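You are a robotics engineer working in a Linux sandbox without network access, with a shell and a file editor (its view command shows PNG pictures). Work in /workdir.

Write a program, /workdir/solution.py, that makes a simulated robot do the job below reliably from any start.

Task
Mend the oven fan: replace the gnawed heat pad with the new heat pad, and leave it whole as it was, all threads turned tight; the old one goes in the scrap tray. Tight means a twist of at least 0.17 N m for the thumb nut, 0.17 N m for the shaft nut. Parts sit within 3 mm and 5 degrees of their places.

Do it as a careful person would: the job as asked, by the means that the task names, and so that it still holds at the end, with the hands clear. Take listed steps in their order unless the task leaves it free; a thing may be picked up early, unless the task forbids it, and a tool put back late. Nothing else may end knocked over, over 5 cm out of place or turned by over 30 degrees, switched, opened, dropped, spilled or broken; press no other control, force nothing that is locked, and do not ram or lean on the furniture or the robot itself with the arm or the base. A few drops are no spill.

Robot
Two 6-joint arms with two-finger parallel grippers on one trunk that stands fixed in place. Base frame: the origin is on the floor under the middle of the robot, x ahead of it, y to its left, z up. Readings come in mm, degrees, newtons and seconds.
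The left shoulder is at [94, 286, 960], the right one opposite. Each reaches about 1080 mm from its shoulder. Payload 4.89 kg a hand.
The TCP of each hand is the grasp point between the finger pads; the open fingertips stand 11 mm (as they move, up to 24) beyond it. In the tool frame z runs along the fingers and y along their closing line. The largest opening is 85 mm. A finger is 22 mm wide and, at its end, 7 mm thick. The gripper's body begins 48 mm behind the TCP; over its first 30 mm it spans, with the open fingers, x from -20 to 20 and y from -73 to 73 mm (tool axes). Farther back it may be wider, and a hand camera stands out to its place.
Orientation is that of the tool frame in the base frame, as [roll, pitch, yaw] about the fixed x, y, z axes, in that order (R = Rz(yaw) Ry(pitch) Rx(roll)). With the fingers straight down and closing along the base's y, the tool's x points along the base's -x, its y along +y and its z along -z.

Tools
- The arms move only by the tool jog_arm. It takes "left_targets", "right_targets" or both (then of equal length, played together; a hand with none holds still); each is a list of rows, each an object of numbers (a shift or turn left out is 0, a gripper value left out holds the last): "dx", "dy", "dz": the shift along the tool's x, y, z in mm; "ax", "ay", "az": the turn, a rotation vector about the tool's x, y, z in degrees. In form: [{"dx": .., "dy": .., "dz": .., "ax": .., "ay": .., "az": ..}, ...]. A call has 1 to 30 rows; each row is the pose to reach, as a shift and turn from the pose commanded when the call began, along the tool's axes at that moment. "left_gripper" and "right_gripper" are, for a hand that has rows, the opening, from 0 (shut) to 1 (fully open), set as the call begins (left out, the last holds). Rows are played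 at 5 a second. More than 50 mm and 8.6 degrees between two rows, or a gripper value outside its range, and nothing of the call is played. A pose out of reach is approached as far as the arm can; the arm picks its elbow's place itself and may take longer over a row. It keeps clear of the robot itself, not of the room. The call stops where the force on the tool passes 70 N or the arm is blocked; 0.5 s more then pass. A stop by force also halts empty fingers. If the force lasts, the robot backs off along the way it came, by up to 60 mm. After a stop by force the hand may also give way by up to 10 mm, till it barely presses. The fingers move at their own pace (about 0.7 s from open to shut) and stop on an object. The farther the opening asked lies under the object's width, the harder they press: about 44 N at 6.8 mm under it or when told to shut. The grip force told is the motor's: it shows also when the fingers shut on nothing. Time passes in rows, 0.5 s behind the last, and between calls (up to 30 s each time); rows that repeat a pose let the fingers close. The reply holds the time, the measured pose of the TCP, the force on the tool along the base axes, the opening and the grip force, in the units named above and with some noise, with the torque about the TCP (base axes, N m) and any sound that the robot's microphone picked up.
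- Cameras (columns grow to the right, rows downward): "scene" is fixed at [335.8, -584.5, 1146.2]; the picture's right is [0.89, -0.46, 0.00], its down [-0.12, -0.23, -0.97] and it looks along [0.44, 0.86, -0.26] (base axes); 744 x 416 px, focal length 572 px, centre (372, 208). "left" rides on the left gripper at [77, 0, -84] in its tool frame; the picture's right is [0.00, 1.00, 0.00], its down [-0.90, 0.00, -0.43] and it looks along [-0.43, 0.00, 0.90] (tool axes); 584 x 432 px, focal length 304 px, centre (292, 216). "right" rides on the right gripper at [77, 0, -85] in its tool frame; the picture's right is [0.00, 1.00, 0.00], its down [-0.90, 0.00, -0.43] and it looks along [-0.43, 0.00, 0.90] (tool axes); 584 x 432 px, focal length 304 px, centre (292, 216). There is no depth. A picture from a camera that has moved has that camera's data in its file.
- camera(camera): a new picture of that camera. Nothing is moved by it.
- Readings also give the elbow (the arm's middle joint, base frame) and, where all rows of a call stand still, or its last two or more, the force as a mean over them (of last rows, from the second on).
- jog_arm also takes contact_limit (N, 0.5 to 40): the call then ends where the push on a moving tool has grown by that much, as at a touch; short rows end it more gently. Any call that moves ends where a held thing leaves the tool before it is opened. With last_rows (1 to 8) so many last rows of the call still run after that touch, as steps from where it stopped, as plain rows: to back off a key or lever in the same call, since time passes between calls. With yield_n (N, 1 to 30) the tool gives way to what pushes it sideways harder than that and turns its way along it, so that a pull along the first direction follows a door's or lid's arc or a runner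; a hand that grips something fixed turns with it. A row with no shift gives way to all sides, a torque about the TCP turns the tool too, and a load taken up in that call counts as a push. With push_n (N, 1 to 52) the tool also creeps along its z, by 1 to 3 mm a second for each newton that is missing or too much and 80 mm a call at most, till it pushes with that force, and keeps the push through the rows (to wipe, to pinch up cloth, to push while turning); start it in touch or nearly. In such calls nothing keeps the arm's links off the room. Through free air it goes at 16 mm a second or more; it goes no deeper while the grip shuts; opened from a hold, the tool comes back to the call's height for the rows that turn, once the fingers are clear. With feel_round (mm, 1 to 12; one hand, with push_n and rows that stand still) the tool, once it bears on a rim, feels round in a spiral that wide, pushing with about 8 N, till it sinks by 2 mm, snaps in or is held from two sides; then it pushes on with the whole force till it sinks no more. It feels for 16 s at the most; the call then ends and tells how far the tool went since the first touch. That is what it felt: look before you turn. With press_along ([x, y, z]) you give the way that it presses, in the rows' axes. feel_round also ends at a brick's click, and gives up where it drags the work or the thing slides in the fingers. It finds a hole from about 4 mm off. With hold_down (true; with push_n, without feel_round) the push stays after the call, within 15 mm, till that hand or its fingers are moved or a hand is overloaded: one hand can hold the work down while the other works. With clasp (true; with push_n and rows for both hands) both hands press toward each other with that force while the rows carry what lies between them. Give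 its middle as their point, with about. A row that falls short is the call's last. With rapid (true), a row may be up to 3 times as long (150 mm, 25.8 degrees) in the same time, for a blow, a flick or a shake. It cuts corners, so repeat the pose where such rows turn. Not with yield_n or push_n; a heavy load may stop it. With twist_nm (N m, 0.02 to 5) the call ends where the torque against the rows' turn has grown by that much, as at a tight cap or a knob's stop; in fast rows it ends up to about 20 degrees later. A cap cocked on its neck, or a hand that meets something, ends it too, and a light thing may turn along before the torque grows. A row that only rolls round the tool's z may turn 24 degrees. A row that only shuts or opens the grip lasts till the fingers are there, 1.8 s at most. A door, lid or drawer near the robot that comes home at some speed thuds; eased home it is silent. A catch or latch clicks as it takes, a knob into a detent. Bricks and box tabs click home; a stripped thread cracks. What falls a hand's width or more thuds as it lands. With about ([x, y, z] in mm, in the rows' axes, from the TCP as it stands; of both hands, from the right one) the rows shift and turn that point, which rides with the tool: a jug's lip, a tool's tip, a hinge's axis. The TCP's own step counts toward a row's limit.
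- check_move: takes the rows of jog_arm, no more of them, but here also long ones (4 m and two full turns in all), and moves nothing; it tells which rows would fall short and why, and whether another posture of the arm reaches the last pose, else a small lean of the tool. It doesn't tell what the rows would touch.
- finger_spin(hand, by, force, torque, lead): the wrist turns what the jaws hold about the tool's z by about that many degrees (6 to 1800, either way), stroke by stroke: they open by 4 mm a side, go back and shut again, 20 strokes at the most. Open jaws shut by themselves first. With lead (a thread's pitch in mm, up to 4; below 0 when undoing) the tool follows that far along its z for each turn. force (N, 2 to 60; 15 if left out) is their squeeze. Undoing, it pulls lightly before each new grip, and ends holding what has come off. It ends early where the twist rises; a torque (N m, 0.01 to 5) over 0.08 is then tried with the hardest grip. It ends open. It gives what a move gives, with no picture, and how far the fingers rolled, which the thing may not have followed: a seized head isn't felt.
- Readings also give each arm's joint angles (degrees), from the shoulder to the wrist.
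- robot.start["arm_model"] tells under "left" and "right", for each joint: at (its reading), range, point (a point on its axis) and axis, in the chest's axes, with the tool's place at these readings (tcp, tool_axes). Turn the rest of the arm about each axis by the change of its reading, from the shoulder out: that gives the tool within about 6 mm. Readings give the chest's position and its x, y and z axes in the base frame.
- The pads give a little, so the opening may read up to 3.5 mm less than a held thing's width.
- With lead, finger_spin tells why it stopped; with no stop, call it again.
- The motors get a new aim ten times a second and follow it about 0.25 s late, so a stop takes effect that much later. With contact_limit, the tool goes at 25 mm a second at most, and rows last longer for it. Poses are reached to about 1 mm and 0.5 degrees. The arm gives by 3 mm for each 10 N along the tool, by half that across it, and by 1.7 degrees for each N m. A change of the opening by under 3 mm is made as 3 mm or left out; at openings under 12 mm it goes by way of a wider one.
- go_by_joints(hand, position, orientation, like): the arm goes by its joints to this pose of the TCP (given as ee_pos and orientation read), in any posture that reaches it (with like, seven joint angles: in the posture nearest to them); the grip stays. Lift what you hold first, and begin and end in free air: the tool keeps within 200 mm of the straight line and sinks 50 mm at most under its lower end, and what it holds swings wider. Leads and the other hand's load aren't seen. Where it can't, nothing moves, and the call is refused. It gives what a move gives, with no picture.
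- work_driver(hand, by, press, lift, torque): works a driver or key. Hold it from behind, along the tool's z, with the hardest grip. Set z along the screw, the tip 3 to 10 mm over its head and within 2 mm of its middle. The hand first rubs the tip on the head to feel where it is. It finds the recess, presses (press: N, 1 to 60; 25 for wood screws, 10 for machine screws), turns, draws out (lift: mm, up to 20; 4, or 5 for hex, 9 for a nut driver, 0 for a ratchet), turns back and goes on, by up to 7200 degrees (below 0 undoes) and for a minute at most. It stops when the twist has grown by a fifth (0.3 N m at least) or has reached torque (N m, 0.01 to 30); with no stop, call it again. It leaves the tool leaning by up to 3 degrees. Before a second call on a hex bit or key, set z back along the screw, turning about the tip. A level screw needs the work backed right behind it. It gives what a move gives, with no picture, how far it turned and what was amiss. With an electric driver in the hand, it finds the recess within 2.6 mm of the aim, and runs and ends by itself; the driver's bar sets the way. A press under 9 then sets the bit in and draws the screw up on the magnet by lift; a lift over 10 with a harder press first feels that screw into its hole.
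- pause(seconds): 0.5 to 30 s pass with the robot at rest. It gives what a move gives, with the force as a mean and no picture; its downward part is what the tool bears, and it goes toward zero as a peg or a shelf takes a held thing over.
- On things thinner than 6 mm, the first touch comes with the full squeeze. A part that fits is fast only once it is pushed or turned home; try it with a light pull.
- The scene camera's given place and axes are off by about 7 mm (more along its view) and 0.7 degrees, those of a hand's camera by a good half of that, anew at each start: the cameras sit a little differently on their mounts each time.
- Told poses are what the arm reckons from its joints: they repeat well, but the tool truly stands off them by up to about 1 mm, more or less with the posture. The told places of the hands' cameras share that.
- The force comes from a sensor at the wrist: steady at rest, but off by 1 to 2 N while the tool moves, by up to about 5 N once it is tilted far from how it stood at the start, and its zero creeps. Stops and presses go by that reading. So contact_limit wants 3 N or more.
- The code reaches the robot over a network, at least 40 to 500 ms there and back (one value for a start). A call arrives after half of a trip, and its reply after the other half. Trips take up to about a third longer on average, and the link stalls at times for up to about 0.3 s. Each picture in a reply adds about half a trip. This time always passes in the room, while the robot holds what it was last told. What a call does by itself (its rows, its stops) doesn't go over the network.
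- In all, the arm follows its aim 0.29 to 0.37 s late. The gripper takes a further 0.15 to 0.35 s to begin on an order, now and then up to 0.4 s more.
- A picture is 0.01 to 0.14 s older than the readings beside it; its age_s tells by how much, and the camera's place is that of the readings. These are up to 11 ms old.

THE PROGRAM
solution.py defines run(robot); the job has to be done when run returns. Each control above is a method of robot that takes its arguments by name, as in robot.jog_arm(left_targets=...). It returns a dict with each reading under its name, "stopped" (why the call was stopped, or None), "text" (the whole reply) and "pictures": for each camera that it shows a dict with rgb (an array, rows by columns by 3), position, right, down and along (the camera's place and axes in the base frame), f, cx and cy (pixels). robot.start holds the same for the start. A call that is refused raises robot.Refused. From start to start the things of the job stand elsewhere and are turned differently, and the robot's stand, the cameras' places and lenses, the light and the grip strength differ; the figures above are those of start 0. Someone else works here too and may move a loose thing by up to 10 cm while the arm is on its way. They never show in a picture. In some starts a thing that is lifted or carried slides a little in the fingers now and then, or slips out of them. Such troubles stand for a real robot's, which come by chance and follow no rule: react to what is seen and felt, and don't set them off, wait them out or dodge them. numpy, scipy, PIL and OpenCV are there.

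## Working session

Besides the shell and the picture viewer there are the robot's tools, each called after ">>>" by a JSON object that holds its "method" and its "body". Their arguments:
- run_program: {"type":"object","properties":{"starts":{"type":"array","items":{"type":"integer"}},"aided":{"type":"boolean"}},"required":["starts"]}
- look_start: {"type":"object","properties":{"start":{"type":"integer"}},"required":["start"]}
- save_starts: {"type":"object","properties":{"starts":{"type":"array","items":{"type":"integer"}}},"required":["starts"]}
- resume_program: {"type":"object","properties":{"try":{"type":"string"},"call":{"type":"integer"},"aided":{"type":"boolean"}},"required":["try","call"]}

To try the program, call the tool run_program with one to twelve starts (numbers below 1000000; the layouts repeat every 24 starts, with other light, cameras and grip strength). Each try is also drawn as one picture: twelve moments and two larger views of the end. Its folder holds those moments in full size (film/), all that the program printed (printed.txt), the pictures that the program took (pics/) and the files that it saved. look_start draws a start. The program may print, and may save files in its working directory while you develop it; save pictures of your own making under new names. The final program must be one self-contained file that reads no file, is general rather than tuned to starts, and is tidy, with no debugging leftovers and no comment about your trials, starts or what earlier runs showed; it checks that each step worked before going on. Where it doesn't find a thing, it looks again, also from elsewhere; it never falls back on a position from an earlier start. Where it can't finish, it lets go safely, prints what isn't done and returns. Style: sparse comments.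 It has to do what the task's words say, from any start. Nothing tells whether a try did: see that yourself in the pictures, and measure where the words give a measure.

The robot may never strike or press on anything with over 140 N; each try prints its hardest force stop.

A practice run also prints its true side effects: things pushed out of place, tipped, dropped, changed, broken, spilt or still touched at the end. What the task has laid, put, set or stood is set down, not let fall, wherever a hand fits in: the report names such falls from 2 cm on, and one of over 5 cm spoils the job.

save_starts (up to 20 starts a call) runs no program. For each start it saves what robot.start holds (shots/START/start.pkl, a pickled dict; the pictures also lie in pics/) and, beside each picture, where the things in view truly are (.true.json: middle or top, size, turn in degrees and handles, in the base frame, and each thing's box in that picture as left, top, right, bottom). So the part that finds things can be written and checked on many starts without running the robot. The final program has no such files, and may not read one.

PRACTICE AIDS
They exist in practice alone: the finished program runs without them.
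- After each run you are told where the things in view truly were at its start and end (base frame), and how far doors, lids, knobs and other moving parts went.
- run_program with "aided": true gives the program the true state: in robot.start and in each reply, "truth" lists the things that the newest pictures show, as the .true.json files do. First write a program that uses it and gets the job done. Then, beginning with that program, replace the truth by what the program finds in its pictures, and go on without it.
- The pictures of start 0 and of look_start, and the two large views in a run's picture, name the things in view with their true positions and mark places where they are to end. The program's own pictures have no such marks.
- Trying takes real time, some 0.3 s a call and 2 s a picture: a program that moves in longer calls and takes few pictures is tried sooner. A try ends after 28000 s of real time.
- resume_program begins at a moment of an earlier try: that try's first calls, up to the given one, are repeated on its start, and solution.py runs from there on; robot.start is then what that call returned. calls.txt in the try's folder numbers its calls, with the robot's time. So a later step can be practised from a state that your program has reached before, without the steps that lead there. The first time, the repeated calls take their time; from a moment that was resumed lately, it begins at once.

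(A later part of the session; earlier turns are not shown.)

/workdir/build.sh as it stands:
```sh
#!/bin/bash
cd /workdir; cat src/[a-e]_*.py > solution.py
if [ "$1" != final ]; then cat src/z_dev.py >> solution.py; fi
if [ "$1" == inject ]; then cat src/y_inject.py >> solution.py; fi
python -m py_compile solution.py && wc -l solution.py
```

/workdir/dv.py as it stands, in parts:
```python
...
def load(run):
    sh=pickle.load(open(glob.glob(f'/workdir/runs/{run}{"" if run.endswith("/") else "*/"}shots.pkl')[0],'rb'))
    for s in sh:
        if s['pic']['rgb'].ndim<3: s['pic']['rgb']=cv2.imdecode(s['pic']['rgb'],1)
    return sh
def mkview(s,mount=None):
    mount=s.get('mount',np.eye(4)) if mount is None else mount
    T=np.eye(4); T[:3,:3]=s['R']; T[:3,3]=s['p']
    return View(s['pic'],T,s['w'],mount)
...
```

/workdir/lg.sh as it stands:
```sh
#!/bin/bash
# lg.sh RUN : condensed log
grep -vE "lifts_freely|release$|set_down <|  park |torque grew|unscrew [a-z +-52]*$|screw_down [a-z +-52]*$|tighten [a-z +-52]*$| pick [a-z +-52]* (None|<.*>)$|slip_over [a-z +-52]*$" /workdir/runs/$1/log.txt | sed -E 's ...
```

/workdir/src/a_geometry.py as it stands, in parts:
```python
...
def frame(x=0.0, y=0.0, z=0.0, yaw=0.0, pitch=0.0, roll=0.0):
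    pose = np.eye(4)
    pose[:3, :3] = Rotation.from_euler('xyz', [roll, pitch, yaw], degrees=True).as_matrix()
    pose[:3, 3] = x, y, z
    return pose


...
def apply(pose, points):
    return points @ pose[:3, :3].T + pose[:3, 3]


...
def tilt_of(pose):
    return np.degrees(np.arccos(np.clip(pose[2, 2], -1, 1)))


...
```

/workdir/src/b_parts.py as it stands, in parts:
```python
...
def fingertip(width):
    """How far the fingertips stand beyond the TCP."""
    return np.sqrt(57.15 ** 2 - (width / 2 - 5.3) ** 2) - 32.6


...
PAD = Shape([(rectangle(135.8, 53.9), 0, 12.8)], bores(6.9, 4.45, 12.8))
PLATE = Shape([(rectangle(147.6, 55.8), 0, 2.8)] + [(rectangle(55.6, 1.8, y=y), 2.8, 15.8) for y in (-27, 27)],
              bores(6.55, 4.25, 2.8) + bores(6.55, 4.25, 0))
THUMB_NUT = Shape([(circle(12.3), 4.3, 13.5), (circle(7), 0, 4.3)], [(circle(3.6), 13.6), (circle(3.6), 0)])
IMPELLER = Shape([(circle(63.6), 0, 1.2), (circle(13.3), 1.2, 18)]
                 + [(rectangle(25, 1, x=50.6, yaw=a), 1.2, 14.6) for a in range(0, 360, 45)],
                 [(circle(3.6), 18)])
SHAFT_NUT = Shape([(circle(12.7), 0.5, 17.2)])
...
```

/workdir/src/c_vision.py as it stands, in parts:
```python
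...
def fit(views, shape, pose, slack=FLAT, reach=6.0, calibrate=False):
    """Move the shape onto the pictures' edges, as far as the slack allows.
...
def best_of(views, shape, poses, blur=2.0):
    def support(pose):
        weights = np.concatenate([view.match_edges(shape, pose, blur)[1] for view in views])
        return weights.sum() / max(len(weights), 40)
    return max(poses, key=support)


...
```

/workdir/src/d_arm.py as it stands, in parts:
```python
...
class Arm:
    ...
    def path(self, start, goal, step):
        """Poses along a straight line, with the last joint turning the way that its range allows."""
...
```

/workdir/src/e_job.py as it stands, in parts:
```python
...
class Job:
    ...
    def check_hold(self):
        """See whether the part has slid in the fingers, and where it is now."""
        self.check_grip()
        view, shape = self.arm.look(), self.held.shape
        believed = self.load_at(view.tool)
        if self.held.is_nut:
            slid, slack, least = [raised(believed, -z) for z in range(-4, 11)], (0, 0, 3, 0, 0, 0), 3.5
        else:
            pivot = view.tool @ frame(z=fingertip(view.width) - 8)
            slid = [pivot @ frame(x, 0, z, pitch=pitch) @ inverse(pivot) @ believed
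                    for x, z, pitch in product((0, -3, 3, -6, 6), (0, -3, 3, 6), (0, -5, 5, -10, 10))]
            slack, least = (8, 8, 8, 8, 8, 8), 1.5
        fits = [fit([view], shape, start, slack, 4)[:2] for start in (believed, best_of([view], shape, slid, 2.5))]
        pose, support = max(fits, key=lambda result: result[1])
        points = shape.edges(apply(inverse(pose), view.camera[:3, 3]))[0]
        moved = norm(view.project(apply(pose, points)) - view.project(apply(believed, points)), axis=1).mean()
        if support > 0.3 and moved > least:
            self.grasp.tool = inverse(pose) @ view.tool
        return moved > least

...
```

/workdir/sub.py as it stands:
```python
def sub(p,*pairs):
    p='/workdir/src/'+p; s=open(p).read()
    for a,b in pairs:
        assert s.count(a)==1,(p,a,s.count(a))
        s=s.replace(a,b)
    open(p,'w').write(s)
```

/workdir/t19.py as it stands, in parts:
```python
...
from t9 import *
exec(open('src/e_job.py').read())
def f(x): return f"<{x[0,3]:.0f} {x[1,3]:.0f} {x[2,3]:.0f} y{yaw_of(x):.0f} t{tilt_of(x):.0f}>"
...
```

>>> {"method": "run_program", "body": {"starts": [30,29,3], "aided": true}}

```text
start 30: the program ran to its end; ended at 296 s after 122 calls; force stops 0; side effects: none; picture: runs/029_start30/film.png
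truly, at the start (base frame, mm): new heat pad middle [727.0, -40.0, 746.0], turned 40.0 degrees; clamp plate middle [818.0, 247.0, 831.0], turned -90.0 degrees; fan impeller middle [818.0, 247.0, 859.0], turned -90.0 degrees; thumb nut middle [818.0, 299.0, 833.0], turned -90.0 degrees; thumb nut middle [818.0, 195.0, 833.0], turned -90.0 degrees; shaft nut middle [818.0, 247.0, 877.0], turned -90.0 degrees; gnawed heat pad middle [818.0, 247.0, 816.0], turned -90.0 degrees; scrap tray top [912.0, 83.0, 744.0], turned -98.0 degrees
truly, at the end (base frame, mm): new heat pad middle [893.0, 397.0, 746.0], turned 113.0 degrees; clamp plate middle [818.0, 247.0, 831.0], turned -90.0 degrees; fan impeller middle [818.0, 247.0, 859.0], turned -90.0 degrees; thumb nut middle [818.0, 195.0, 833.0], turned -90.0 degrees; shaft nut middle [818.0, 247.0, 877.0], turned -90.0 degrees; gnawed heat pad middle [818.0, 247.0, 816.0], turned -90.0 degrees; scrap tray top [912.0, 83.0, 744.0], turned -98.0 degrees; scrap tray middle [912.0, 83.0, 752.0], turned -98.0 degrees
The heat pad is replaced and the fan is whole again.

start 29: the program ran to its end; ended at 223 s after 98 calls; force stops 0; side effects: none; picture: runs/029_start29/film.png
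truly, at the start (base frame, mm): new heat pad middle [709.0, 42.0, 746.0], turned 53.0 degrees; clamp plate middle [818.0, 347.0, 831.0], turned -90.0 degrees; fan impeller middle [818.0, 347.0, 859.0], turned -90.0 degrees; thumb nut middle [818.0, 399.0, 833.0], turned -90.0 degrees; thumb nut middle [818.0, 295.0, 833.0], turned -90.0 degrees; shaft nut middle [818.0, 347.0, 877.0], turned -90.0 degrees; gnawed heat pad middle [818.0, 347.0, 816.0], turned -90.0 degrees; scrap tray top [854.0, 130.0, 744.0], turned -85.0 degrees
truly, at the end (base frame, mm): new heat pad middle [833.0, 527.0, 746.0], turned 156.0 degrees; clamp plate middle [818.0, 347.0, 831.0], turned -90.0 degrees; fan impeller middle [818.0, 347.0, 859.0], turned -90.0 degrees; thumb nut middle [818.0, 295.0, 833.0], turned -90.0 degrees; shaft nut middle [818.0, 347.0, 877.0], turned -90.0 degrees; gnawed heat pad middle [818.0, 347.0, 816.0], turned -90.0 degrees; scrap tray top [854.0, 130.0, 744.0], turned -85.0 degrees; scrap tray middle [854.0, 130.0, 752.0], turned -85.0 degrees
The heat pad is replaced and the fan is whole again.

start 3: the program ran to its end; ended at 76 s after 42 calls; force stops 0; side effects: none; picture: runs/029_start3/film.png
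truly, at the start (base frame, mm): new heat pad middle [769.0, -121.0, 746.0], turned 39.0 degrees; clamp plate middle [894.0, -121.0, 831.0], turned -135.0 degrees; fan impeller middle [894.0, -121.0, 859.0], turned -135.0 degrees; thumb nut middle [858.0, -158.0, 833.0], turned -135.0 degrees; shaft nut middle [894.0, -121.0, 877.0], turned -135.0 degrees; gnawed heat pad middle [894.0, -121.0, 816.0], turned -135.0 degrees; scrap tray top [827.0, -271.0, 744.0], turned -163.0 degrees; scrap tray middle [827.0, -271.0, 752.0], turned -163.0 degrees
truly, at the end (base frame, mm): new heat pad middle [768.0, -121.0, 746.0], turned 39.0 degrees; clamp plate middle [894.0, -121.0, 831.0], turned -135.0 degrees; fan impeller middle [894.0, -121.0, 859.0], turned -135.0 degrees; thumb nut middle [858.0, -158.0, 833.0], turned -135.0 degrees; shaft nut middle [894.0, -121.0, 877.0], turned -135.0 degrees; gnawed heat pad middle [894.0, -121.0, 816.0], turned -135.0 degrees; scrap tray top [827.0, -271.0, 744.0], turned -163.0 degrees; scrap tray middle [827.0, -271.0, 752.0], turned -163.0 degrees
Stopped: the new pad slipped out of the fingers. Not done: beside.
```

```bash
cd /workdir && for s in 30 29; do ./lg.sh 029_start$s 190 | tail -n +5; grep -E "push_n" runs/029_start$s/moves.txt | cut -c1-330; done
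```

```text
 44 #27 choose_grasp new pad None () -> <0 0 23.3 y-0 t180> w54/74 
 55.2 #29 locate view13 new pad -> True <726.2 -39.9 740.3 y40.2 t0> 1.33 T[727, -40, 746] y40 t0
 59.7 #31 locate view14 new pad -> True <725.8 -40.1 740.3 y40.2 t0> 1.23 T[727, -40, 746] y40 t0
 63.8 #33 locate view15 new pad -> True <726.2 -40.2 740.3 y40.2 t0> 1.21 T[727, -40, 746] y40 t0
 66.3 #35 take new pad <725.8 -39.9 740.3 y40.1 t0> 54 -> None [ -0.18 0.71 -23.42 0.1 0.1 -0.19] w54.1 T[726, -40, 747] y40 t0
 68.1 #36 carry 107 high 18 rows, swing 65 97
 72.8 #38 check_hold -> True [ 3.1 0.9 -29.7 -0.25 -14.02 -0.02] <794.6 103.7 771.8 y82.8 t14.2> T[795, 100, 785] y83 t21
 79.7 #43 locate view18 new pad -> False <793.7 98.3 740.3 y82.7 t0> 0.00 T[795, 98, 750] y83 t3
 79.7 #43 search new pad
 98.9 #50 identify (view19 view20 view21) new pad <793.7 98.3 740.3 y82.7 t0> -> True <794.3 99.1 743.6 y82.6 t2.9> 1.15 alt 0.82/t3 T[795, 98, 750] y83 t3
 118.8 #58 identify (view22 view23 view24 view25) new pad <794.3 99.1 743.6 y82.6 t2.9> -> True <794.5 99.1 743.2 y82.6 t2.8> 1.21 alt 0.83/t3 T[795, 98, 750] y83 t3
 139.4 #62 search new pad
 153.8 #68 identify (view26 view27 view28) new pad <794.5 99.1 743.2 y82.6 t2.8> -> True <822.5 95.6 743.4 y82.4 t2.9> 1.18 alt 0.78/t0 T[823, 95, 750] y83 t3
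 172.9 #76 identify (view29 view30 view31 view32) new pad <822.5 95.6 743.4 y82.4 t2.9> -> True <822.7 95.6 743.2 y82.4 t2.9> 1.22 alt 0.82/t3 T[823, 95, 750] y83 t3
 172.9 #76 choose_grasp new pad None () -> <44 -0 30.8 y0 t180> w54/74 
 172.9 #76 drag_clear new pad
 196.1 #80 search new pad
 211.4 #86 identify (view33 view34 view35) new pad <822.7 95.6 743.2 y82.4 t2.9> -> True <797 74.3 740.3 y82.7 t0> 1.20 T[798, 74, 746] y83 t0
 230.8 #94 identify (view36 view37 view38 view39) new pad <797 74.3 740.3 y82.7 t0> -> True <797.1 74 740.3 y82.7 t0> 1.23 alt 0.78/t0 T[798, 74, 746] y83 t0
 230.8 #94 choose_grasp new pad None () -> <-0 0 23.3 y-0 t180> w54/63 
 246.1 #97 locate view40 new pad -> True <796.9 74.2 740.3 y82.6 t0> 1.33 T[798, 74, 746] y83 t0
 250.4 #99 locate view41 new pad -> True <753.5 36.6 740.3 y83.3 t0> 1.11 alt 0.80/t0 T[754, 37, 746] y83 t0
 254 #102 locate view42 new pad -> True <753 36.7 740.3 y83.4 t0> 1.18 alt 0.73/t0 T[754, 37, 746] y83 t0
 254 #102 choose_grasp new pad None () -> <0 0 23.3 y180 t180> w54/74 
 262.4 #105 locate view43 new pad -> True <753.3 36.6 740.3 y83.3 t0> 1.32 alt 0.70/t0 T[754, 37, 746] y83 t0
 266.7 #107 locate view44 new pad -> True <753.3 36.9 740.3 y83.3 t0> 1.20 T[754, 37, 746] y83 t0
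 270.5 #109 locate view45 new pad -> True <753.2 36.8 740.3 y83.3 t0> 1.09 T[754, 37, 746] y83 t0
 273.2 #111 take new pad <752.9 36.8 740.3 y83.2 t0> 54 -> None [ 0.46 -1.04 -23.12 -0.16 0. -179.85] w54.1 T[754, 37, 747] y83 t0
 275 #112 choose_spot new pad () -> <892.3 397.2 740.3 y113.2 t0> 
 275 #112 carry 157 high 23 rows, swing -78 -75
 280.9 #114 check_hold -> True [ 0.13 -0.65 -23.53 -0.11 0.36 -179.84] <892.6 397.5 778.5 y113.5 t0.4> T[893, 397, 785] y114 t0
 288.1 #119 locate view48 new pad -> True <892.6 397.3 740.3 y113.1 t0> 1.24 T[893, 397, 746] y113 t0
 288.1 #119 withdraw
 295.8 #122 cpu 73
  138.1 #61 jog_arm n=10 [-29.     0.27  -0.05   0.     0.     0.  ] {'push_n': 7} [823.1, 95.5, 780.4] [-180.0, -0.1, 172.7] [-2.5, 0.0, 7.1] [0.05, 0.06, -0.03] 0.0 
  194.7 #79 jog_arm n=12 [ 25.41 -25.5   -0.09  -0.     0.    -0.  ] {'push_n': 7} [795.5, 74.9, 776.6] [179.8, 0.2, 172.4] [3.0, 1.8, 6.7] [0.11, 0.13, -0.05] 0.0 
 44.9 #27 choose_grasp new pad None () -> <-0 0 23.3 y-0 t180> w54/74 
 55.6 #29 locate view13 new pad -> True <709.3 43.2 739.7 y53.2 t0> 1.34 T[709, 42, 746] y53 t0
 59.9 #31 locate view14 new pad -> True <709.4 42.9 739.7 y53.2 t0> 1.30 T[709, 42, 746] y53 t0
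 63.7 #33 locate view15 new pad -> True <709.4 42.6 739.7 y53.2 t0> 1.24 T[709, 42, 746] y53 t0
 66.3 #35 take new pad <709.9 42.3 739.7 y53.3 t0> 54 -> None [ -0.63 -0.39 -23.72 0.3 -0.3 -0.16] w54.1 T[709, 42, 747] y53 t0
 68.2 #36 carry 38 high 12 rows, swing 73 109
 71.4 #38 check_hold -> False [ -0.63 -0.39 -23.72 0.3 -0.3 -0.16] <735.2 121.5 778.3 y94.8 t0.2> T[735, 121, 785] y95 t0
 78 #43 locate view18 new pad -> True <735.4 121.7 739.7 y95.3 t0> 1.34 T[735, 121, 746] y95 t0
 91.3 #47 search new pad
 106.6 #53 identify (view19 view20 view21) new pad <735.4 121.7 739.7 y95.3 t0> -> True <762.7 123.9 739.7 y95.5 t0> 1.19 alt 0.73/t0 T[762, 123, 746] y96 t0
 125.7 #61 identify (view22 view23 view24 view25) new pad <762.7 123.9 739.7 y95.5 t0> -> True <762.8 124.1 739.7 y95.5 t0> 1.27 T[762, 123, 746] y96 t0
 125.7 #61 choose_grasp new pad None () -> <-0 -0 23.3 y180 t180> w54/74 
 125.7 #61 drag_clear new pad
 147.9 #65 search new pad
 162.9 #71 identify (view26 view27 view28) new pad <762.8 124.1 739.7 y95.5 t0> -> True <727.3 122.2 739.7 y95.9 t0> 1.17 alt 0.74/t0 T[727, 121, 746] y96 t0
 181.5 #79 identify (view29 view30 view31 view32) new pad <727.3 122.2 739.7 y95.9 t0> -> True <727.7 122 739.7 y95.9 t0> 1.23 alt 0.76/t0 T[727, 121, 746] y96 t0
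 181.5 #79 choose_grasp new pad None () -> <-0 0 23.3 y180 t180> w54/74 
 190.6 #81 locate view33 new pad -> True <727.8 121.9 739.7 y95.8 t0> 1.33 alt 0.71/t0 T[727, 121, 746] y96 t0
 194.7 #83 locate view34 new pad -> True <728.1 122.1 739.7 y95.8 t0> 1.26 T[727, 121, 746] y96 t0
 198.3 #85 locate view35 new pad -> True <728 122.4 739.7 y95.8 t0> 1.23 T[727, 121, 746] y96 t0
 200.8 #87 take new pad <728.9 122.5 739.7 y95.5 t0> 54 -> None [ -0.22 0.91 -23.72 0.16 0. 179.77] w54.1 T[728, 121, 747] y95 t0
 202.7 #88 choose_spot new pad () -> <833.9 527.3 739.7 y155.5 t0> 
 202.7 #88 carry 156 high 24 rows, swing -71 -42
 208.8 #90 check_hold -> True [ 1.19 0.36 -23.85 -0.04 -0.04 179.81] <834.8 526.7 777.3 y155.6 t0> T[834, 526, 785] y156 t0
 215.7 #95 locate view38 new pad -> True <833.6 527.2 739.7 y155.6 t0> 1.29 T[833, 527, 746] y156 t0
 215.7 #95 withdraw
 223 #98 cpu 54
   90.0 #46 jog_arm n=10 [-29.    -0.15  -0.05   0.    -0.     0.  ] {'push_n': 7} [763.9, 124.2, 777.0] [-179.8, 0.0, -174.5] [-2.9, -0.9, 6.4] [0.04, -0.03, -0.01] 0.0 
  146.6 #64 jog_arm n=12 [35.99  0.97  0.   -0.   -0.    0.  ] {'push_n': 7} [728.3, 121.7, 776.9] [179.9, 0.2, -174.7] [3.0, -0.1, 5.8] [0.04, 0.08, 0.01] 0.0 
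```

```bash
cd /workdir && cat > t21.py <<'EOF'
# check_hold variants against the truth
from dv import *
from multiprocessing import Pool
NM=['shaft nut','fan impeller','thumb nut','thumb nut','clamp plate','gnawed heat pad','new heat pad']
SH=[SHAFT_NUT,IMPELLER,THUMB_NUT,THUMB_NUT,PLATE,PAD,PAD]
def est(view,shape,believed,pitches,xs,zs):
    pivot = view.tool @ frame(z=fingertip(view.width) - 8)
    slid = [pivot @ frame(x, 0, z, pitch=pitch) @ inverse(pivot) @ believed for x, z, pitch in product(xs, zs, pitches)]
    fits = [fit([view], shape, start, (8,)*6, 4)[:2] for start in (believed, best_of([view], shape, slid, 2.5))]
    return max(fits, key=lambda result: result[1])
def one(run):
    cv2.setNumThreads(1); out=[]
    sh=load(run+'/')
    for i,s in enumerate(sh):
        k=s.get('held')
        if k is None or k in (0,2,3) or not s['truth']: continue
        t=[t for t in s['truth'] if t['name']==NM[k] and 'centre' in t]
        if not t: continue
        t=t[0]; v=mkview(s); b=v.tool@s['hold']; shape=SH[k]
        mid=np.array([0,0,shape.corners[:,2].max()/2]); tt=t.get('tilt') or 0; tt=min(tt,180-tt)
        res=[]
        for p,su in ((b,0),est(v,shape,b,(0,-5,5,-10,10),(0,-3,3,-6,6),(0,-3,3,6)),est(v,shape,b,range(-24,25,4),(0,-3,3,-6,6),(0,-3,3,6))):
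            tl=tilt_of(p); res.append((norm(apply(p,mid)-t['centre']),min(tl,180-tl)-tt,su))
        out.append((run,i,NM[k],tt,res))
    return out
runs=[r.split('/')[-1] for p in ('023','024','025','027','028','029') for r in glob.glob(f'runs/{p}_*') if os.path.exists(r+'/shots.pkl')]
with Pool(6) as P: R=sum(P.map(one,runs),[])
print(len(R))
for run,i,n,tt,res in R:
    if any(r[0]>2.6 or abs(r[1])>2.6 for r in res): print(run,i,n,'true tilt',tt,*[f'| {a:.1f} {b:+.1f} s{c:.2f}' for a,b,c in res])
EOF
nproc; time python t21.py
```

```text
2
151
023_start57 41 gnawed heat pad true tilt 0 | 5.9 +0.2 s0.00 | 2.5 +0.3 s0.68 | 2.5 +0.3 s0.68
023_start57 42 gnawed heat pad true tilt 4 | 6.4 -0.2 s0.00 | 2.2 -0.3 s0.73 | 2.2 -0.3 s0.73
023_start57 55 clamp plate true tilt 0 | 2.4 +0.2 s0.00 | 3.0 +0.2 s0.61 | 3.0 +0.2 s0.61
025_start51 46 clamp plate true tilt 1 | 8.0 -0.8 s0.00 | 2.0 -0.2 s0.66 | 2.0 -0.2 s0.66
025_start51 60 new heat pad true tilt 0 | 2.6 +0.2 s0.00 | 2.5 +0.3 s0.83 | 2.5 +0.3 s0.83
027_start65 54 new heat pad true tilt 4 | 4.1 -4.0 s0.00 | 0.7 -0.1 s0.82 | 0.7 -0.1 s0.82
027_start51 20 fan impeller true tilt 0 | 3.1 +0.4 s0.00 | 2.9 +0.4 s0.74 | 2.9 +0.4 s0.74
028_start30 88 gnawed heat pad true tilt 10 | 6.6 -9.5 s0.00 | 2.2 -0.7 s0.58 | 2.2 -0.7 s0.58
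028_start30 89 gnawed heat pad true tilt 24 | 10.2 -15.2 s0.00 | 2.6 -4.9 s0.34 | 1.2 -0.3 s0.68
028_start30 90 gnawed heat pad true tilt 24 | 11.0 -14.4 s0.00 | 7.8 -3.3 s0.26 | 1.4 +0.8 s0.49
028_start30 91 gnawed heat pad true tilt 15 | 10.8 -14.8 s0.00 | 2.1 -2.0 s0.40 | 1.1 -0.1 s0.63
029_start30 17 new heat pad true tilt 21 | 0.9 -20.8 s0.00 | 7.3 -6.8 s0.36 | 1.1 +0.4 s0.91
real	0m55.408s
user	1m48.056s
sys	0m1.292s
```

```bash
cd /workdir && python - <<'EOF'
from sub import sub
sub('e_job.py',
('product((0, -3, 3, -6, 6), (0, -3, 3, 6), (0, -5, 5, -10, 10))','product((0, -3, 3, -6, 6), (0, -3, 3, 6), range(-24, 25, 4))'))
EOF
./build.sh inject
```

```text
1821 solution.py
```

>>> {"method": "run_program", "body": {"starts": [29,30,27,33,34,35,36,37,38,39,40,41], "aided": true}}

```text
start 29: the program ran to its end; ended at 977 s after 420 calls; force stops 0; side effects: fan pad old was dropped, not set down; picture: runs/030_start29/film.png
truly, at the start (base frame, mm): new heat pad middle [709.0, 42.0, 746.0], turned 53.0 degrees; clamp plate middle [818.0, 347.0, 831.0], turned -90.0 degrees; fan impeller middle [818.0, 347.0, 859.0], turned -90.0 degrees; thumb nut middle [818.0, 399.0, 833.0], turned -90.0 degrees; thumb nut middle [818.0, 295.0, 833.0], turned -90.0 degrees; shaft nut middle [818.0, 347.0, 877.0], turned -90.0 degrees; gnawed heat pad middle [818.0, 347.0, 816.0], turned -90.0 degrees; scrap tray top [854.0, 130.0, 744.0], turned -85.0 degrees
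truly, at the end (base frame, mm): new heat pad middle [709.0, 42.0, 746.0], turned 53.0 degrees; clamp plate middle [668.0, 347.0, 748.0], turned -90.0 degrees; fan impeller middle [728.0, 511.0, 749.0], turned -90.0 degrees; thumb nut middle [849.0, 564.0, 747.0], turned 150.0 degrees; thumb nut middle [728.0, 176.0, 747.0], turned 97.0 degrees; shaft nut middle [728.0, 242.0, 749.0], turned 125.0 degrees; gnawed heat pad middle [747.0, 271.0, 757.0], turned -54.0 degrees; scrap tray top [854.0, 130.0, 744.0], turned -85.0 degrees; scrap tray middle [854.0, 130.0, 752.0], turned -85.0 degrees
Stopped: the gnawed pad could not be picked up. Not done: put the gnawed pad in the tray; fit the new pad; fit the clamp plate; fit the thumb nut; fit the thumb nut; fit the impeller; fit the shaft nut.

start 30: the program ran to its end; ended at 601 s after 251 calls; force stops 0; side effects: none; picture: runs/030_start30/film.png
truly, at the start (base frame, mm): new heat pad middle [727.0, -40.0, 746.0], turned 40.0 degrees; clamp plate middle [818.0, 247.0, 831.0], turned -90.0 degrees; fan impeller middle [818.0, 247.0, 859.0], turned -90.0 degrees; thumb nut middle [818.0, 299.0, 833.0], turned -90.0 degrees; thumb nut middle [818.0, 195.0, 833.0], turned -90.0 degrees; shaft nut middle [818.0, 247.0, 877.0], turned -90.0 degrees; gnawed heat pad middle [818.0, 247.0, 816.0], turned -90.0 degrees; scrap tray top [912.0, 83.0, 744.0], turned -98.0 degrees
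truly, at the end (base frame, mm): new heat pad middle [727.0, -40.0, 746.0], turned 40.0 degrees; clamp plate middle [818.0, 247.0, 831.0], turned -90.0 degrees; fan impeller middle [923.0, 398.0, 749.0], turned -60.0 degrees; thumb nut middle [789.0, 404.0, 747.0], turned 159.0 degrees; thumb nut middle [738.0, 121.0, 752.0], turned 158.0 degrees; shaft nut middle [708.0, 118.0, 749.0], turned 99.0 degrees; gnawed heat pad middle [818.0, 247.0, 816.0], turned -90.0 degrees; scrap tray top [912.0, 83.0, 744.0], turned -98.0 degrees; scrap tray middle [912.0, 83.0, 752.0], turned -98.0 degrees
Stopped: the thumb nut is not to be seen. Not done: take off the thumb nut; take off the clamp plate; put the gnawed pad in the tray; fit the new pad; fit the clamp plate; fit the thumb nut; fit the thumb nut; fit the impeller; fit the shaft nut.

start 27: the program ran to its end; ended at 1799 s after 795 calls; force stops 0; side effects: none; picture: runs/030_start27/film.png
truly, at the start (base frame, mm): new heat pad middle [769.0, -121.0, 746.0], turned 39.0 degrees; clamp plate middle [894.0, -121.0, 831.0], turned -135.0 degrees; fan impeller middle [894.0, -121.0, 859.0], turned -135.0 degrees; thumb nut middle [858.0, -158.0, 833.0], turned -135.0 degrees; shaft nut middle [894.0, -121.0, 877.0], turned -135.0 degrees; gnawed heat pad middle [894.0, -121.0, 816.0], turned -135.0 degrees; scrap tray top [827.0, -271.0, 744.0], turned -163.0 degrees
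truly, at the end (base frame, mm): new heat pad middle [894.0, -120.0, 816.0], turned 45.0 degrees; clamp plate middle [894.0, -121.0, 831.0], turned -135.0 degrees; fan impeller middle [895.0, -121.0, 859.0], turned -135.0 degrees; thumb nut middle [858.0, -158.0, 833.0], turned -103.0 degrees; shaft nut middle [894.0, -121.0, 877.0], turned 80.0 degrees; gnawed heat pad middle [826.0, -266.0, 750.0], turned -164.0 degrees; scrap tray top [826.0, -267.0, 744.0], turned -164.0 degrees; scrap tray middle [826.0, -267.0, 752.0], turned -164.0 degrees
The heat pad is replaced and the fan is whole again.

start 33: the program ran to its end; ended at 293 s after 132 calls; force stops 0; side effects: none; picture: runs/030_start33/film.png
truly, at the start (base frame, mm): new heat pad middle [800.0, 72.0, 746.0], turned 68.0 degrees; clamp plate middle [918.0, 347.0, 831.0], turned -90.0 degrees; fan impeller middle [918.0, 347.0, 859.0], turned -90.0 degrees; thumb nut middle [918.0, 295.0, 833.0], turned -90.0 degrees; shaft nut middle [918.0, 347.0, 877.0], turned -90.0 degrees; gnawed heat pad middle [918.0, 347.0, 816.0], turned -90.0 degrees; scrap tray top [930.0, 77.0, 744.0], turned -93.0 degrees
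truly, at the end (base frame, mm): 
Stopped: the impeller lies where the hand does not fit. Not done: take off the impeller; measure the studs; take off the thumb nut; take off the thumb nut; take off the clamp plate; put the gnawed pad in the tray; fit the new pad; fit the clamp plate; fit the thumb nut; fit the thumb nut; fit the impeller; fit the shaft nut.

start 34: the program ran to its end; ended at 1623 s after 667 calls; force stops 0; side effects: none; picture: runs/030_start34/film.png
truly, at the start (base frame, mm): new heat pad middle [930.0, 418.0, 746.0], turned -80.0 degrees; clamp plate middle [868.0, 297.0, 831.0], turned -90.0 degrees; fan impeller middle [868.0, 297.0, 859.0], turned -90.0 degrees; thumb nut middle [868.0, 349.0, 833.0], turned -90.0 degrees; thumb nut middle [868.0, 245.0, 833.0], turned -90.0 degrees; shaft nut middle [868.0, 297.0, 877.0], turned -90.0 degrees; gnawed heat pad middle [868.0, 297.0, 816.0], turned -90.0 degrees; scrap tray top [814.0, 84.0, 744.0], turned -152.0 degrees; scrap tray middle [814.0, 84.0, 752.0], turned -152.0 degrees
truly, at the end (base frame, mm): new heat pad middle [868.0, 296.0, 816.0], turned -90.0 degrees; clamp plate middle [868.0, 297.0, 831.0], turned -90.0 degrees; fan impeller middle [868.0, 296.0, 859.0], turned -90.0 degrees; thumb nut middle [868.0, 245.0, 833.0], turned 164.0 degrees; shaft nut middle [868.0, 297.0, 877.0], turned 123.0 degrees; gnawed heat pad middle [812.0, 86.0, 750.0], turned -153.0 degrees; scrap tray top [814.0, 84.0, 744.0], turned -152.0 degrees; scrap tray middle [814.0, 84.0, 752.0], turned -152.0 degrees
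The heat pad is replaced and the fan is whole again.

start 35: the program ran to its end; ended at 1694 s after 737 calls; force stops 0; side effects: none; picture: runs/030_start35/film.png
truly, at the start (base frame, mm): new heat pad middle [708.0, 194.0, 746.0], turned -65.0 degrees; clamp plate middle [818.0, 247.0, 831.0], turned -90.0 degrees; fan impeller middle [818.0, 247.0, 859.0], turned -90.0 degrees; thumb nut middle [818.0, 299.0, 833.0], turned -90.0 degrees; thumb nut middle [818.0, 195.0, 833.0], turned -90.0 degrees; shaft nut middle [818.0, 247.0, 877.0], turned -90.0 degrees; gnawed heat pad middle [818.0, 247.0, 816.0], turned -90.0 degrees; scrap tray top [827.0, -45.0, 744.0], turned -86.0 degrees
truly, at the end (base frame, mm): new heat pad middle [819.0, 246.0, 816.0], turned -90.0 degrees; clamp plate middle [819.0, 247.0, 831.0], turned -90.0 degrees; fan impeller middle [819.0, 247.0, 859.0], turned -90.0 degrees; thumb nut middle [818.0, 195.0, 833.0], turned 71.0 degrees; shaft nut middle [818.0, 247.0, 877.0], turned 26.0 degrees; gnawed heat pad middle [826.0, -44.0, 750.0], turned -85.0 degrees
The heat pad is replaced and the fan is whole again.

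start 36: the program ran to its end; ended at 1284 s after 523 calls; force stops 0; side effects: none; picture: runs/030_start36/film.png
truly, at the start (base frame, mm): new heat pad middle [753.0, -7.0, 746.0], turned -68.0 degrees; clamp plate middle [868.0, 297.0, 831.0], turned -90.0 degrees; fan impeller middle [868.0, 297.0, 859.0], turned -90.0 degrees; thumb nut middle [868.0, 349.0, 833.0], turned -90.0 degrees; thumb nut middle [868.0, 245.0, 833.0], turned -90.0 degrees; shaft nut middle [868.0, 297.0, 877.0], turned -90.0 degrees; gnawed heat pad middle [868.0, 297.0, 816.0], turned -90.0 degrees; scrap tray top [929.0, 14.0, 744.0], turned -107.0 degrees
truly, at the end (base frame, mm): new heat pad middle [868.0, 297.0, 816.0], turned -90.0 degrees; clamp plate middle [868.0, 297.0, 831.0], turned -90.0 degrees; fan impeller middle [869.0, 297.0, 859.0], turned -90.0 degrees; thumb nut middle [868.0, 245.0, 833.0], turned 130.0 degrees; shaft nut middle [868.0, 297.0, 877.0], turned 54.0 degrees; gnawed heat pad middle [929.0, 21.0, 750.0], turned -108.0 degrees; scrap tray top [929.0, 14.0, 744.0], turned -107.0 degrees
The heat pad is replaced and the fan is whole again.

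start 37: the program ran to its end; ended at 1111 s after 432 calls; force stops 0; side effects: none; picture: runs/030_start37/film.png
truly, at the start (base frame, mm): new heat pad middle [756.0, 203.0, 746.0], turned 3.0 degrees; clamp plate middle [868.0, 297.0, 831.0], turned -90.0 degrees; fan impeller middle [868.0, 297.0, 859.0], turned -90.0 degrees; thumb nut middle [868.0, 349.0, 833.0], turned -90.0 degrees; thumb nut middle [868.0, 245.0, 833.0], turned -90.0 degrees; shaft nut middle [868.0, 297.0, 877.0], turned -90.0 degrees; gnawed heat pad middle [868.0, 297.0, 816.0], turned -90.0 degrees; scrap tray top [782.0, 49.0, 744.0], turned -16.0 degrees
truly, at the end (base frame, mm): new heat pad middle [868.0, 297.0, 816.0], turned 90.0 degrees; clamp plate middle [869.0, 297.0, 831.0], turned -90.0 degrees; fan impeller middle [778.0, 462.0, 749.0], turned -90.0 degrees; thumb nut middle [827.0, 217.0, 747.0], turned -33.0 degrees; shaft nut middle [914.0, 461.0, 749.0], turned 119.0 degrees; gnawed heat pad middle [784.0, 49.0, 750.0], turned 164.0 degrees; scrap tray top [782.0, 49.0, 744.0], turned -16.0 degrees; scrap tray middle [782.0, 49.0, 752.0], turned -16.0 degrees
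Stopped: the thumb nut could not be picked up. Not done: fit the thumb nut; fit the thumb nut; fit the impeller; fit the shaft nut.

start 38: the program ran to its end; ended at 515 s after 198 calls; force stops 0; side effects: none; picture: runs/030_start38/film.png
truly, at the start (base frame, mm): new heat pad middle [748.0, 146.0, 746.0], turned 94.0 degrees; clamp plate middle [818.0, 297.0, 831.0], turned -90.0 degrees; fan impeller middle [818.0, 297.0, 859.0], turned -90.0 degrees; thumb nut middle [818.0, 245.0, 833.0], turned -90.0 degrees; shaft nut middle [818.0, 297.0, 877.0], turned -90.0 degrees; gnawed heat pad middle [818.0, 297.0, 816.0], turned -90.0 degrees; scrap tray top [871.0, 67.0, 744.0], turned -90.0 degrees
truly, at the end (base frame, mm): 
Stopped: the impeller lies where the hand does not fit. Not done: take off the impeller; measure the studs; take off the thumb nut; take off the thumb nut; take off the clamp plate; put the gnawed pad in the tray; fit the new pad; fit the clamp plate; fit the thumb nut; fit the thumb nut; fit the impeller; fit the shaft nut.

start 39: the program ran to its end; ended at 1556 s after 702 calls; force stops 0; side effects: none; picture: runs/030_start39/film.png
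truly, at the start (base frame, mm): new heat pad middle [726.0, 142.0, 746.0], turned -127.0 degrees; clamp plate middle [818.0, 247.0, 831.0], turned -90.0 degrees; fan impeller middle [818.0, 247.0, 859.0], turned -90.0 degrees; thumb nut middle [818.0, 195.0, 833.0], turned -90.0 degrees; shaft nut middle [818.0, 247.0, 877.0], turned -90.0 degrees; gnawed heat pad middle [818.0, 247.0, 816.0], turned -90.0 degrees; scrap tray top [917.0, -23.0, 744.0], turned -58.0 degrees
truly, at the end (base frame, mm): new heat pad middle [818.0, 246.0, 816.0], turned -90.0 degrees; clamp plate middle [817.0, 247.0, 831.0], turned -90.0 degrees; fan impeller middle [819.0, 247.0, 859.0], turned -90.0 degrees; thumb nut middle [818.0, 195.0, 833.0], turned 117.0 degrees; shaft nut middle [818.0, 247.0, 877.0], turned -49.0 degrees; gnawed heat pad middle [912.0, -14.0, 750.0], turned -59.0 degrees; scrap tray top [917.0, -23.0, 744.0], turned -58.0 degrees
The heat pad is replaced and the fan is whole again.

start 40: the program ran to its end; ended at 1541 s after 682 calls; force stops 0; side effects: none; picture: runs/030_start40/film.png
truly, at the start (base frame, mm): new heat pad middle [704.0, 316.0, 746.0], turned 88.0 degrees; clamp plate middle [818.0, 347.0, 831.0], turned -90.0 degrees; fan impeller middle [818.0, 347.0, 859.0], turned -90.0 degrees; thumb nut middle [818.0, 295.0, 833.0], turned -90.0 degrees; shaft nut middle [818.0, 347.0, 877.0], turned -90.0 degrees; gnawed heat pad middle [818.0, 347.0, 816.0], turned -90.0 degrees; scrap tray top [750.0, 67.0, 744.0], turned 142.0 degrees
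truly, at the end (base frame, mm): new heat pad middle [818.0, 346.0, 816.0], turned 90.0 degrees; clamp plate middle [818.0, 348.0, 831.0], turned -90.0 degrees; fan impeller middle [818.0, 347.0, 859.0], turned 180.0 degrees; thumb nut middle [818.0, 295.0, 833.0], turned -160.0 degrees; shaft nut middle [818.0, 347.0, 877.0], turned 173.0 degrees; gnawed heat pad middle [751.0, 64.0, 750.0], turned -38.0 degrees; scrap tray top [749.0, 65.0, 744.0], turned 142.0 degrees; scrap tray middle [749.0, 65.0, 752.0], turned 142.0 degrees
The heat pad is replaced and the fan is whole again.

start 41: the program ran to its end; ended at 1206 s after 536 calls; force stops 0; side effects: none; picture: runs/030_start41/film.png
truly, at the start (base frame, mm): new heat pad middle [712.0, 283.0, 746.0], turned 135.0 degrees; clamp plate middle [818.0, 347.0, 831.0], turned -90.0 degrees; fan impeller middle [818.0, 347.0, 859.0], turned -90.0 degrees; thumb nut middle [818.0, 399.0, 833.0], turned -90.0 degrees; thumb nut middle [818.0, 295.0, 833.0], turned -90.0 degrees; shaft nut middle [818.0, 347.0, 877.0], turned -90.0 degrees; gnawed heat pad middle [818.0, 347.0, 816.0], turned -90.0 degrees; scrap tray top [748.0, 69.0, 744.0], turned -88.0 degrees; scrap tray middle [748.0, 69.0, 752.0], turned -88.0 degrees
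truly, at the end (base frame, mm): new heat pad middle [819.0, 347.0, 816.0], turned 90.0 degrees; clamp plate middle [819.0, 347.0, 831.0], turned -90.0 degrees; fan impeller middle [818.0, 346.0, 859.0], turned -90.0 degrees; thumb nut middle [818.0, 295.0, 833.0], turned 149.0 degrees; shaft nut middle [818.0, 347.0, 877.0], turned 123.0 degrees; gnawed heat pad middle [748.0, 69.0, 750.0], turned -88.0 degrees; scrap tray top [748.0, 69.0, 744.0], turned -88.0 degrees; scrap tray middle [748.0, 69.0, 752.0], turned -88.0 degrees
The heat pad is replaced and the fan is whole again.
```

```bash
cd /workdir; for s in 33 38; do echo == $s; ./lg.sh 030_start$s 210 | grep -A22 INJECT | tail -14; done; echo == 30;  ./lg.sh 030_start30 210 | tail -22
```

```text
== 33
 237.2 #110 take impeller <917.1 348 850.3 y0.7 t0> 26 -> None [ -0.56 0.83 -30.43 0.08 0.12 -22.54] w25 T[917, 347, 859] y-89 t0
--
 242.6 #112 INJECT impeller <934.5 457.2 873.6 y0.7 t0.1>
 248.3 #115 set_down RAISED Slipped('the impeller slipped out of the fingers')
 248.3 #115 remove RAISED Slipped('the impeller slipped out of the fingers')
 248.3 #115 search impeller
 261.9 #121 identify (view31 view32 view33) impeller <942.7 509.7 819 y0.7 t0> -> True <841.7 540 758.3 y122.3 t180> 1.09 
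 281.5 #129 identify (view34 view35 view36 view37) impeller <841.7 540 758.3 y122.3 t180> -> True <840.9 539.3 758.3 y-56.9 t180> 1.11 
 281.5 #129 remove impeller
 281.5 #129 choose_grasp RAISED Unfinished('the impeller lies where the hand does not fit')
 281.5 #129 pick RAISED Unfinished('the impeller lies where the hand does not fit')
 281.5 #129 remove RAISED Unfinished('the impeller lies where the hand does not fit')
 281.5 #129 withdraw
 293.3 #132 cpu 46
== 38
 291.6 #113 locate view33 shaft nut -> True <784.2 461.4 757.8 y-17.1 t180> 0.86 T[782, 460, 749] y-72 t180
--
 456.9 #178 INJECT impeller <838.1 365.9 900.9 y0 t0.1>
 462 #181 set_down RAISED Slipped('the impeller slipped out of the fingers')
 462 #181 remove RAISED Slipped('the impeller slipped out of the fingers')
 462 #181 search impeller
 477.3 #187 identify (view60 view61 view62) impeller <857 424.6 860.1 y0 t0> -> True <924.4 449.5 758.1 y-71.3 t180> 1.13 
 500.1 #195 identify (view63 view64 view65 view66) impeller <924.4 449.5 758.1 y-71.3 t180> -> True <924.5 449.5 757.4 y-70 t179.9> 1.06 
 500.1 #195 remove impeller
 500.1 #195 choose_grasp RAISED Unfinished('the impeller lies where the hand does not fit')
 500.1 #195 pick RAISED Unfinished('the impeller lies where the hand does not fit')
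 500.1 #195 remove RAISED Unfinished('the impeller lies where the hand does not fit')
 500.1 #195 withdraw
 514.4 #198 cpu 91
== 30
 369.5 #163 choose_spot thumb nut+52 () -> <787.4 404.3 740.4 y151.2 t0> 
 369.5 #163 carry 113 high 10 rows, swing -59 -68
 369.5 #163 carry 113 high 10 rows, swing -59 -68
 373 #165 check_hold -> False [ -0.87 -0.73 -27.21 -0. 0. -150. ] <787.2 404.5 778.5 y151.2 t0> T[788, 404, 786] y160 t0 T[818, 195, 833] y-90 t0
 380.1 #170 locate view38 thumb nut+52 -> True <787.9 404 740.4 y151.2 t0> 1.17 T[789, 404, 747] y159 t0 T[818, 195, 833] y-90 t0
 380.1 #170 remove thumb nut-52
 477.9 #209 take thumb nut-52 <818 194.4 841.5 y143.3 t0> 24 -> None [ 0.01 0.4 -26.76 -0.1 0. -0. ] w24.8 T[818, 195, 847] y150 t0
 477.9 #209 choose_spot thumb nut-52 () -> <787.2 75.3 740.4 y83.3 t0> 
 477.9 #209 carry 113 high 18 rows, swing 150 99
 480.3 #210 INJECT thumb nut <809.6 160.4 853.6 y140.7 t0.1>
 481.9 #211 >> heard: thud [796.4, 109.9, 837.5] [0.3, -0.5, -0.1] [0.03, 0.03, 0.01] 36.3
 485 #213 set_down RAISED Slipped('the thumb nut slipped out of the fingers')
 485 #213 remove RAISED Slipped('the thumb nut slipped out of the fingers')
 485 #213 search thumb nut-52
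 504.9 #220 identify (view40 view41 view42) thumb nut-52 <796.1 109.5 810.8 y137 t0> -> False <796.1 109.5 810.8 y137 t0> 0.05 T[738, 121, 752] y158 t90
 525.9 #227 identify (view43 view44 view45) thumb nut-52 <817.3 247.3 740.4 y-2.9 t180> -> False <796.1 109.5 810.8 y137 t0> 0.05 T[789, 404, 747] y159 t0 T[738, 121, 752] y158 t90
 547.8 #234 identify (view46 view47 view48) thumb nut-52 <757.7 60.1 740.4 y-2.9 t180> -> False <796.1 109.5 810.8 y137 t0> 0.05 T[789, 404, 747] y159 t0 T[738, 121, 752] y158 t90
 568.9 #241 identify (view49 view50 view51) thumb nut-52 <777 439.6 740.4 y-2.9 t180> -> False <796.1 109.5 810.8 y137 t0> 0.05 T[789, 404, 747] y159 t0 T[738, 121, 752] y158 t90
 591.7 #248 identify (view52 view53 view54) thumb nut-52 <750.6 -79.7 740.4 y-2.9 t180> -> False <796.1 109.5 810.8 y137 t0> 0.05 T[738, 121, 752] y158 t90
 591.7 #248 search RAISED Unfinished('the thumb nut is not to be seen')
 591.7 #248 withdraw
 601.1 #251 cpu 55
```

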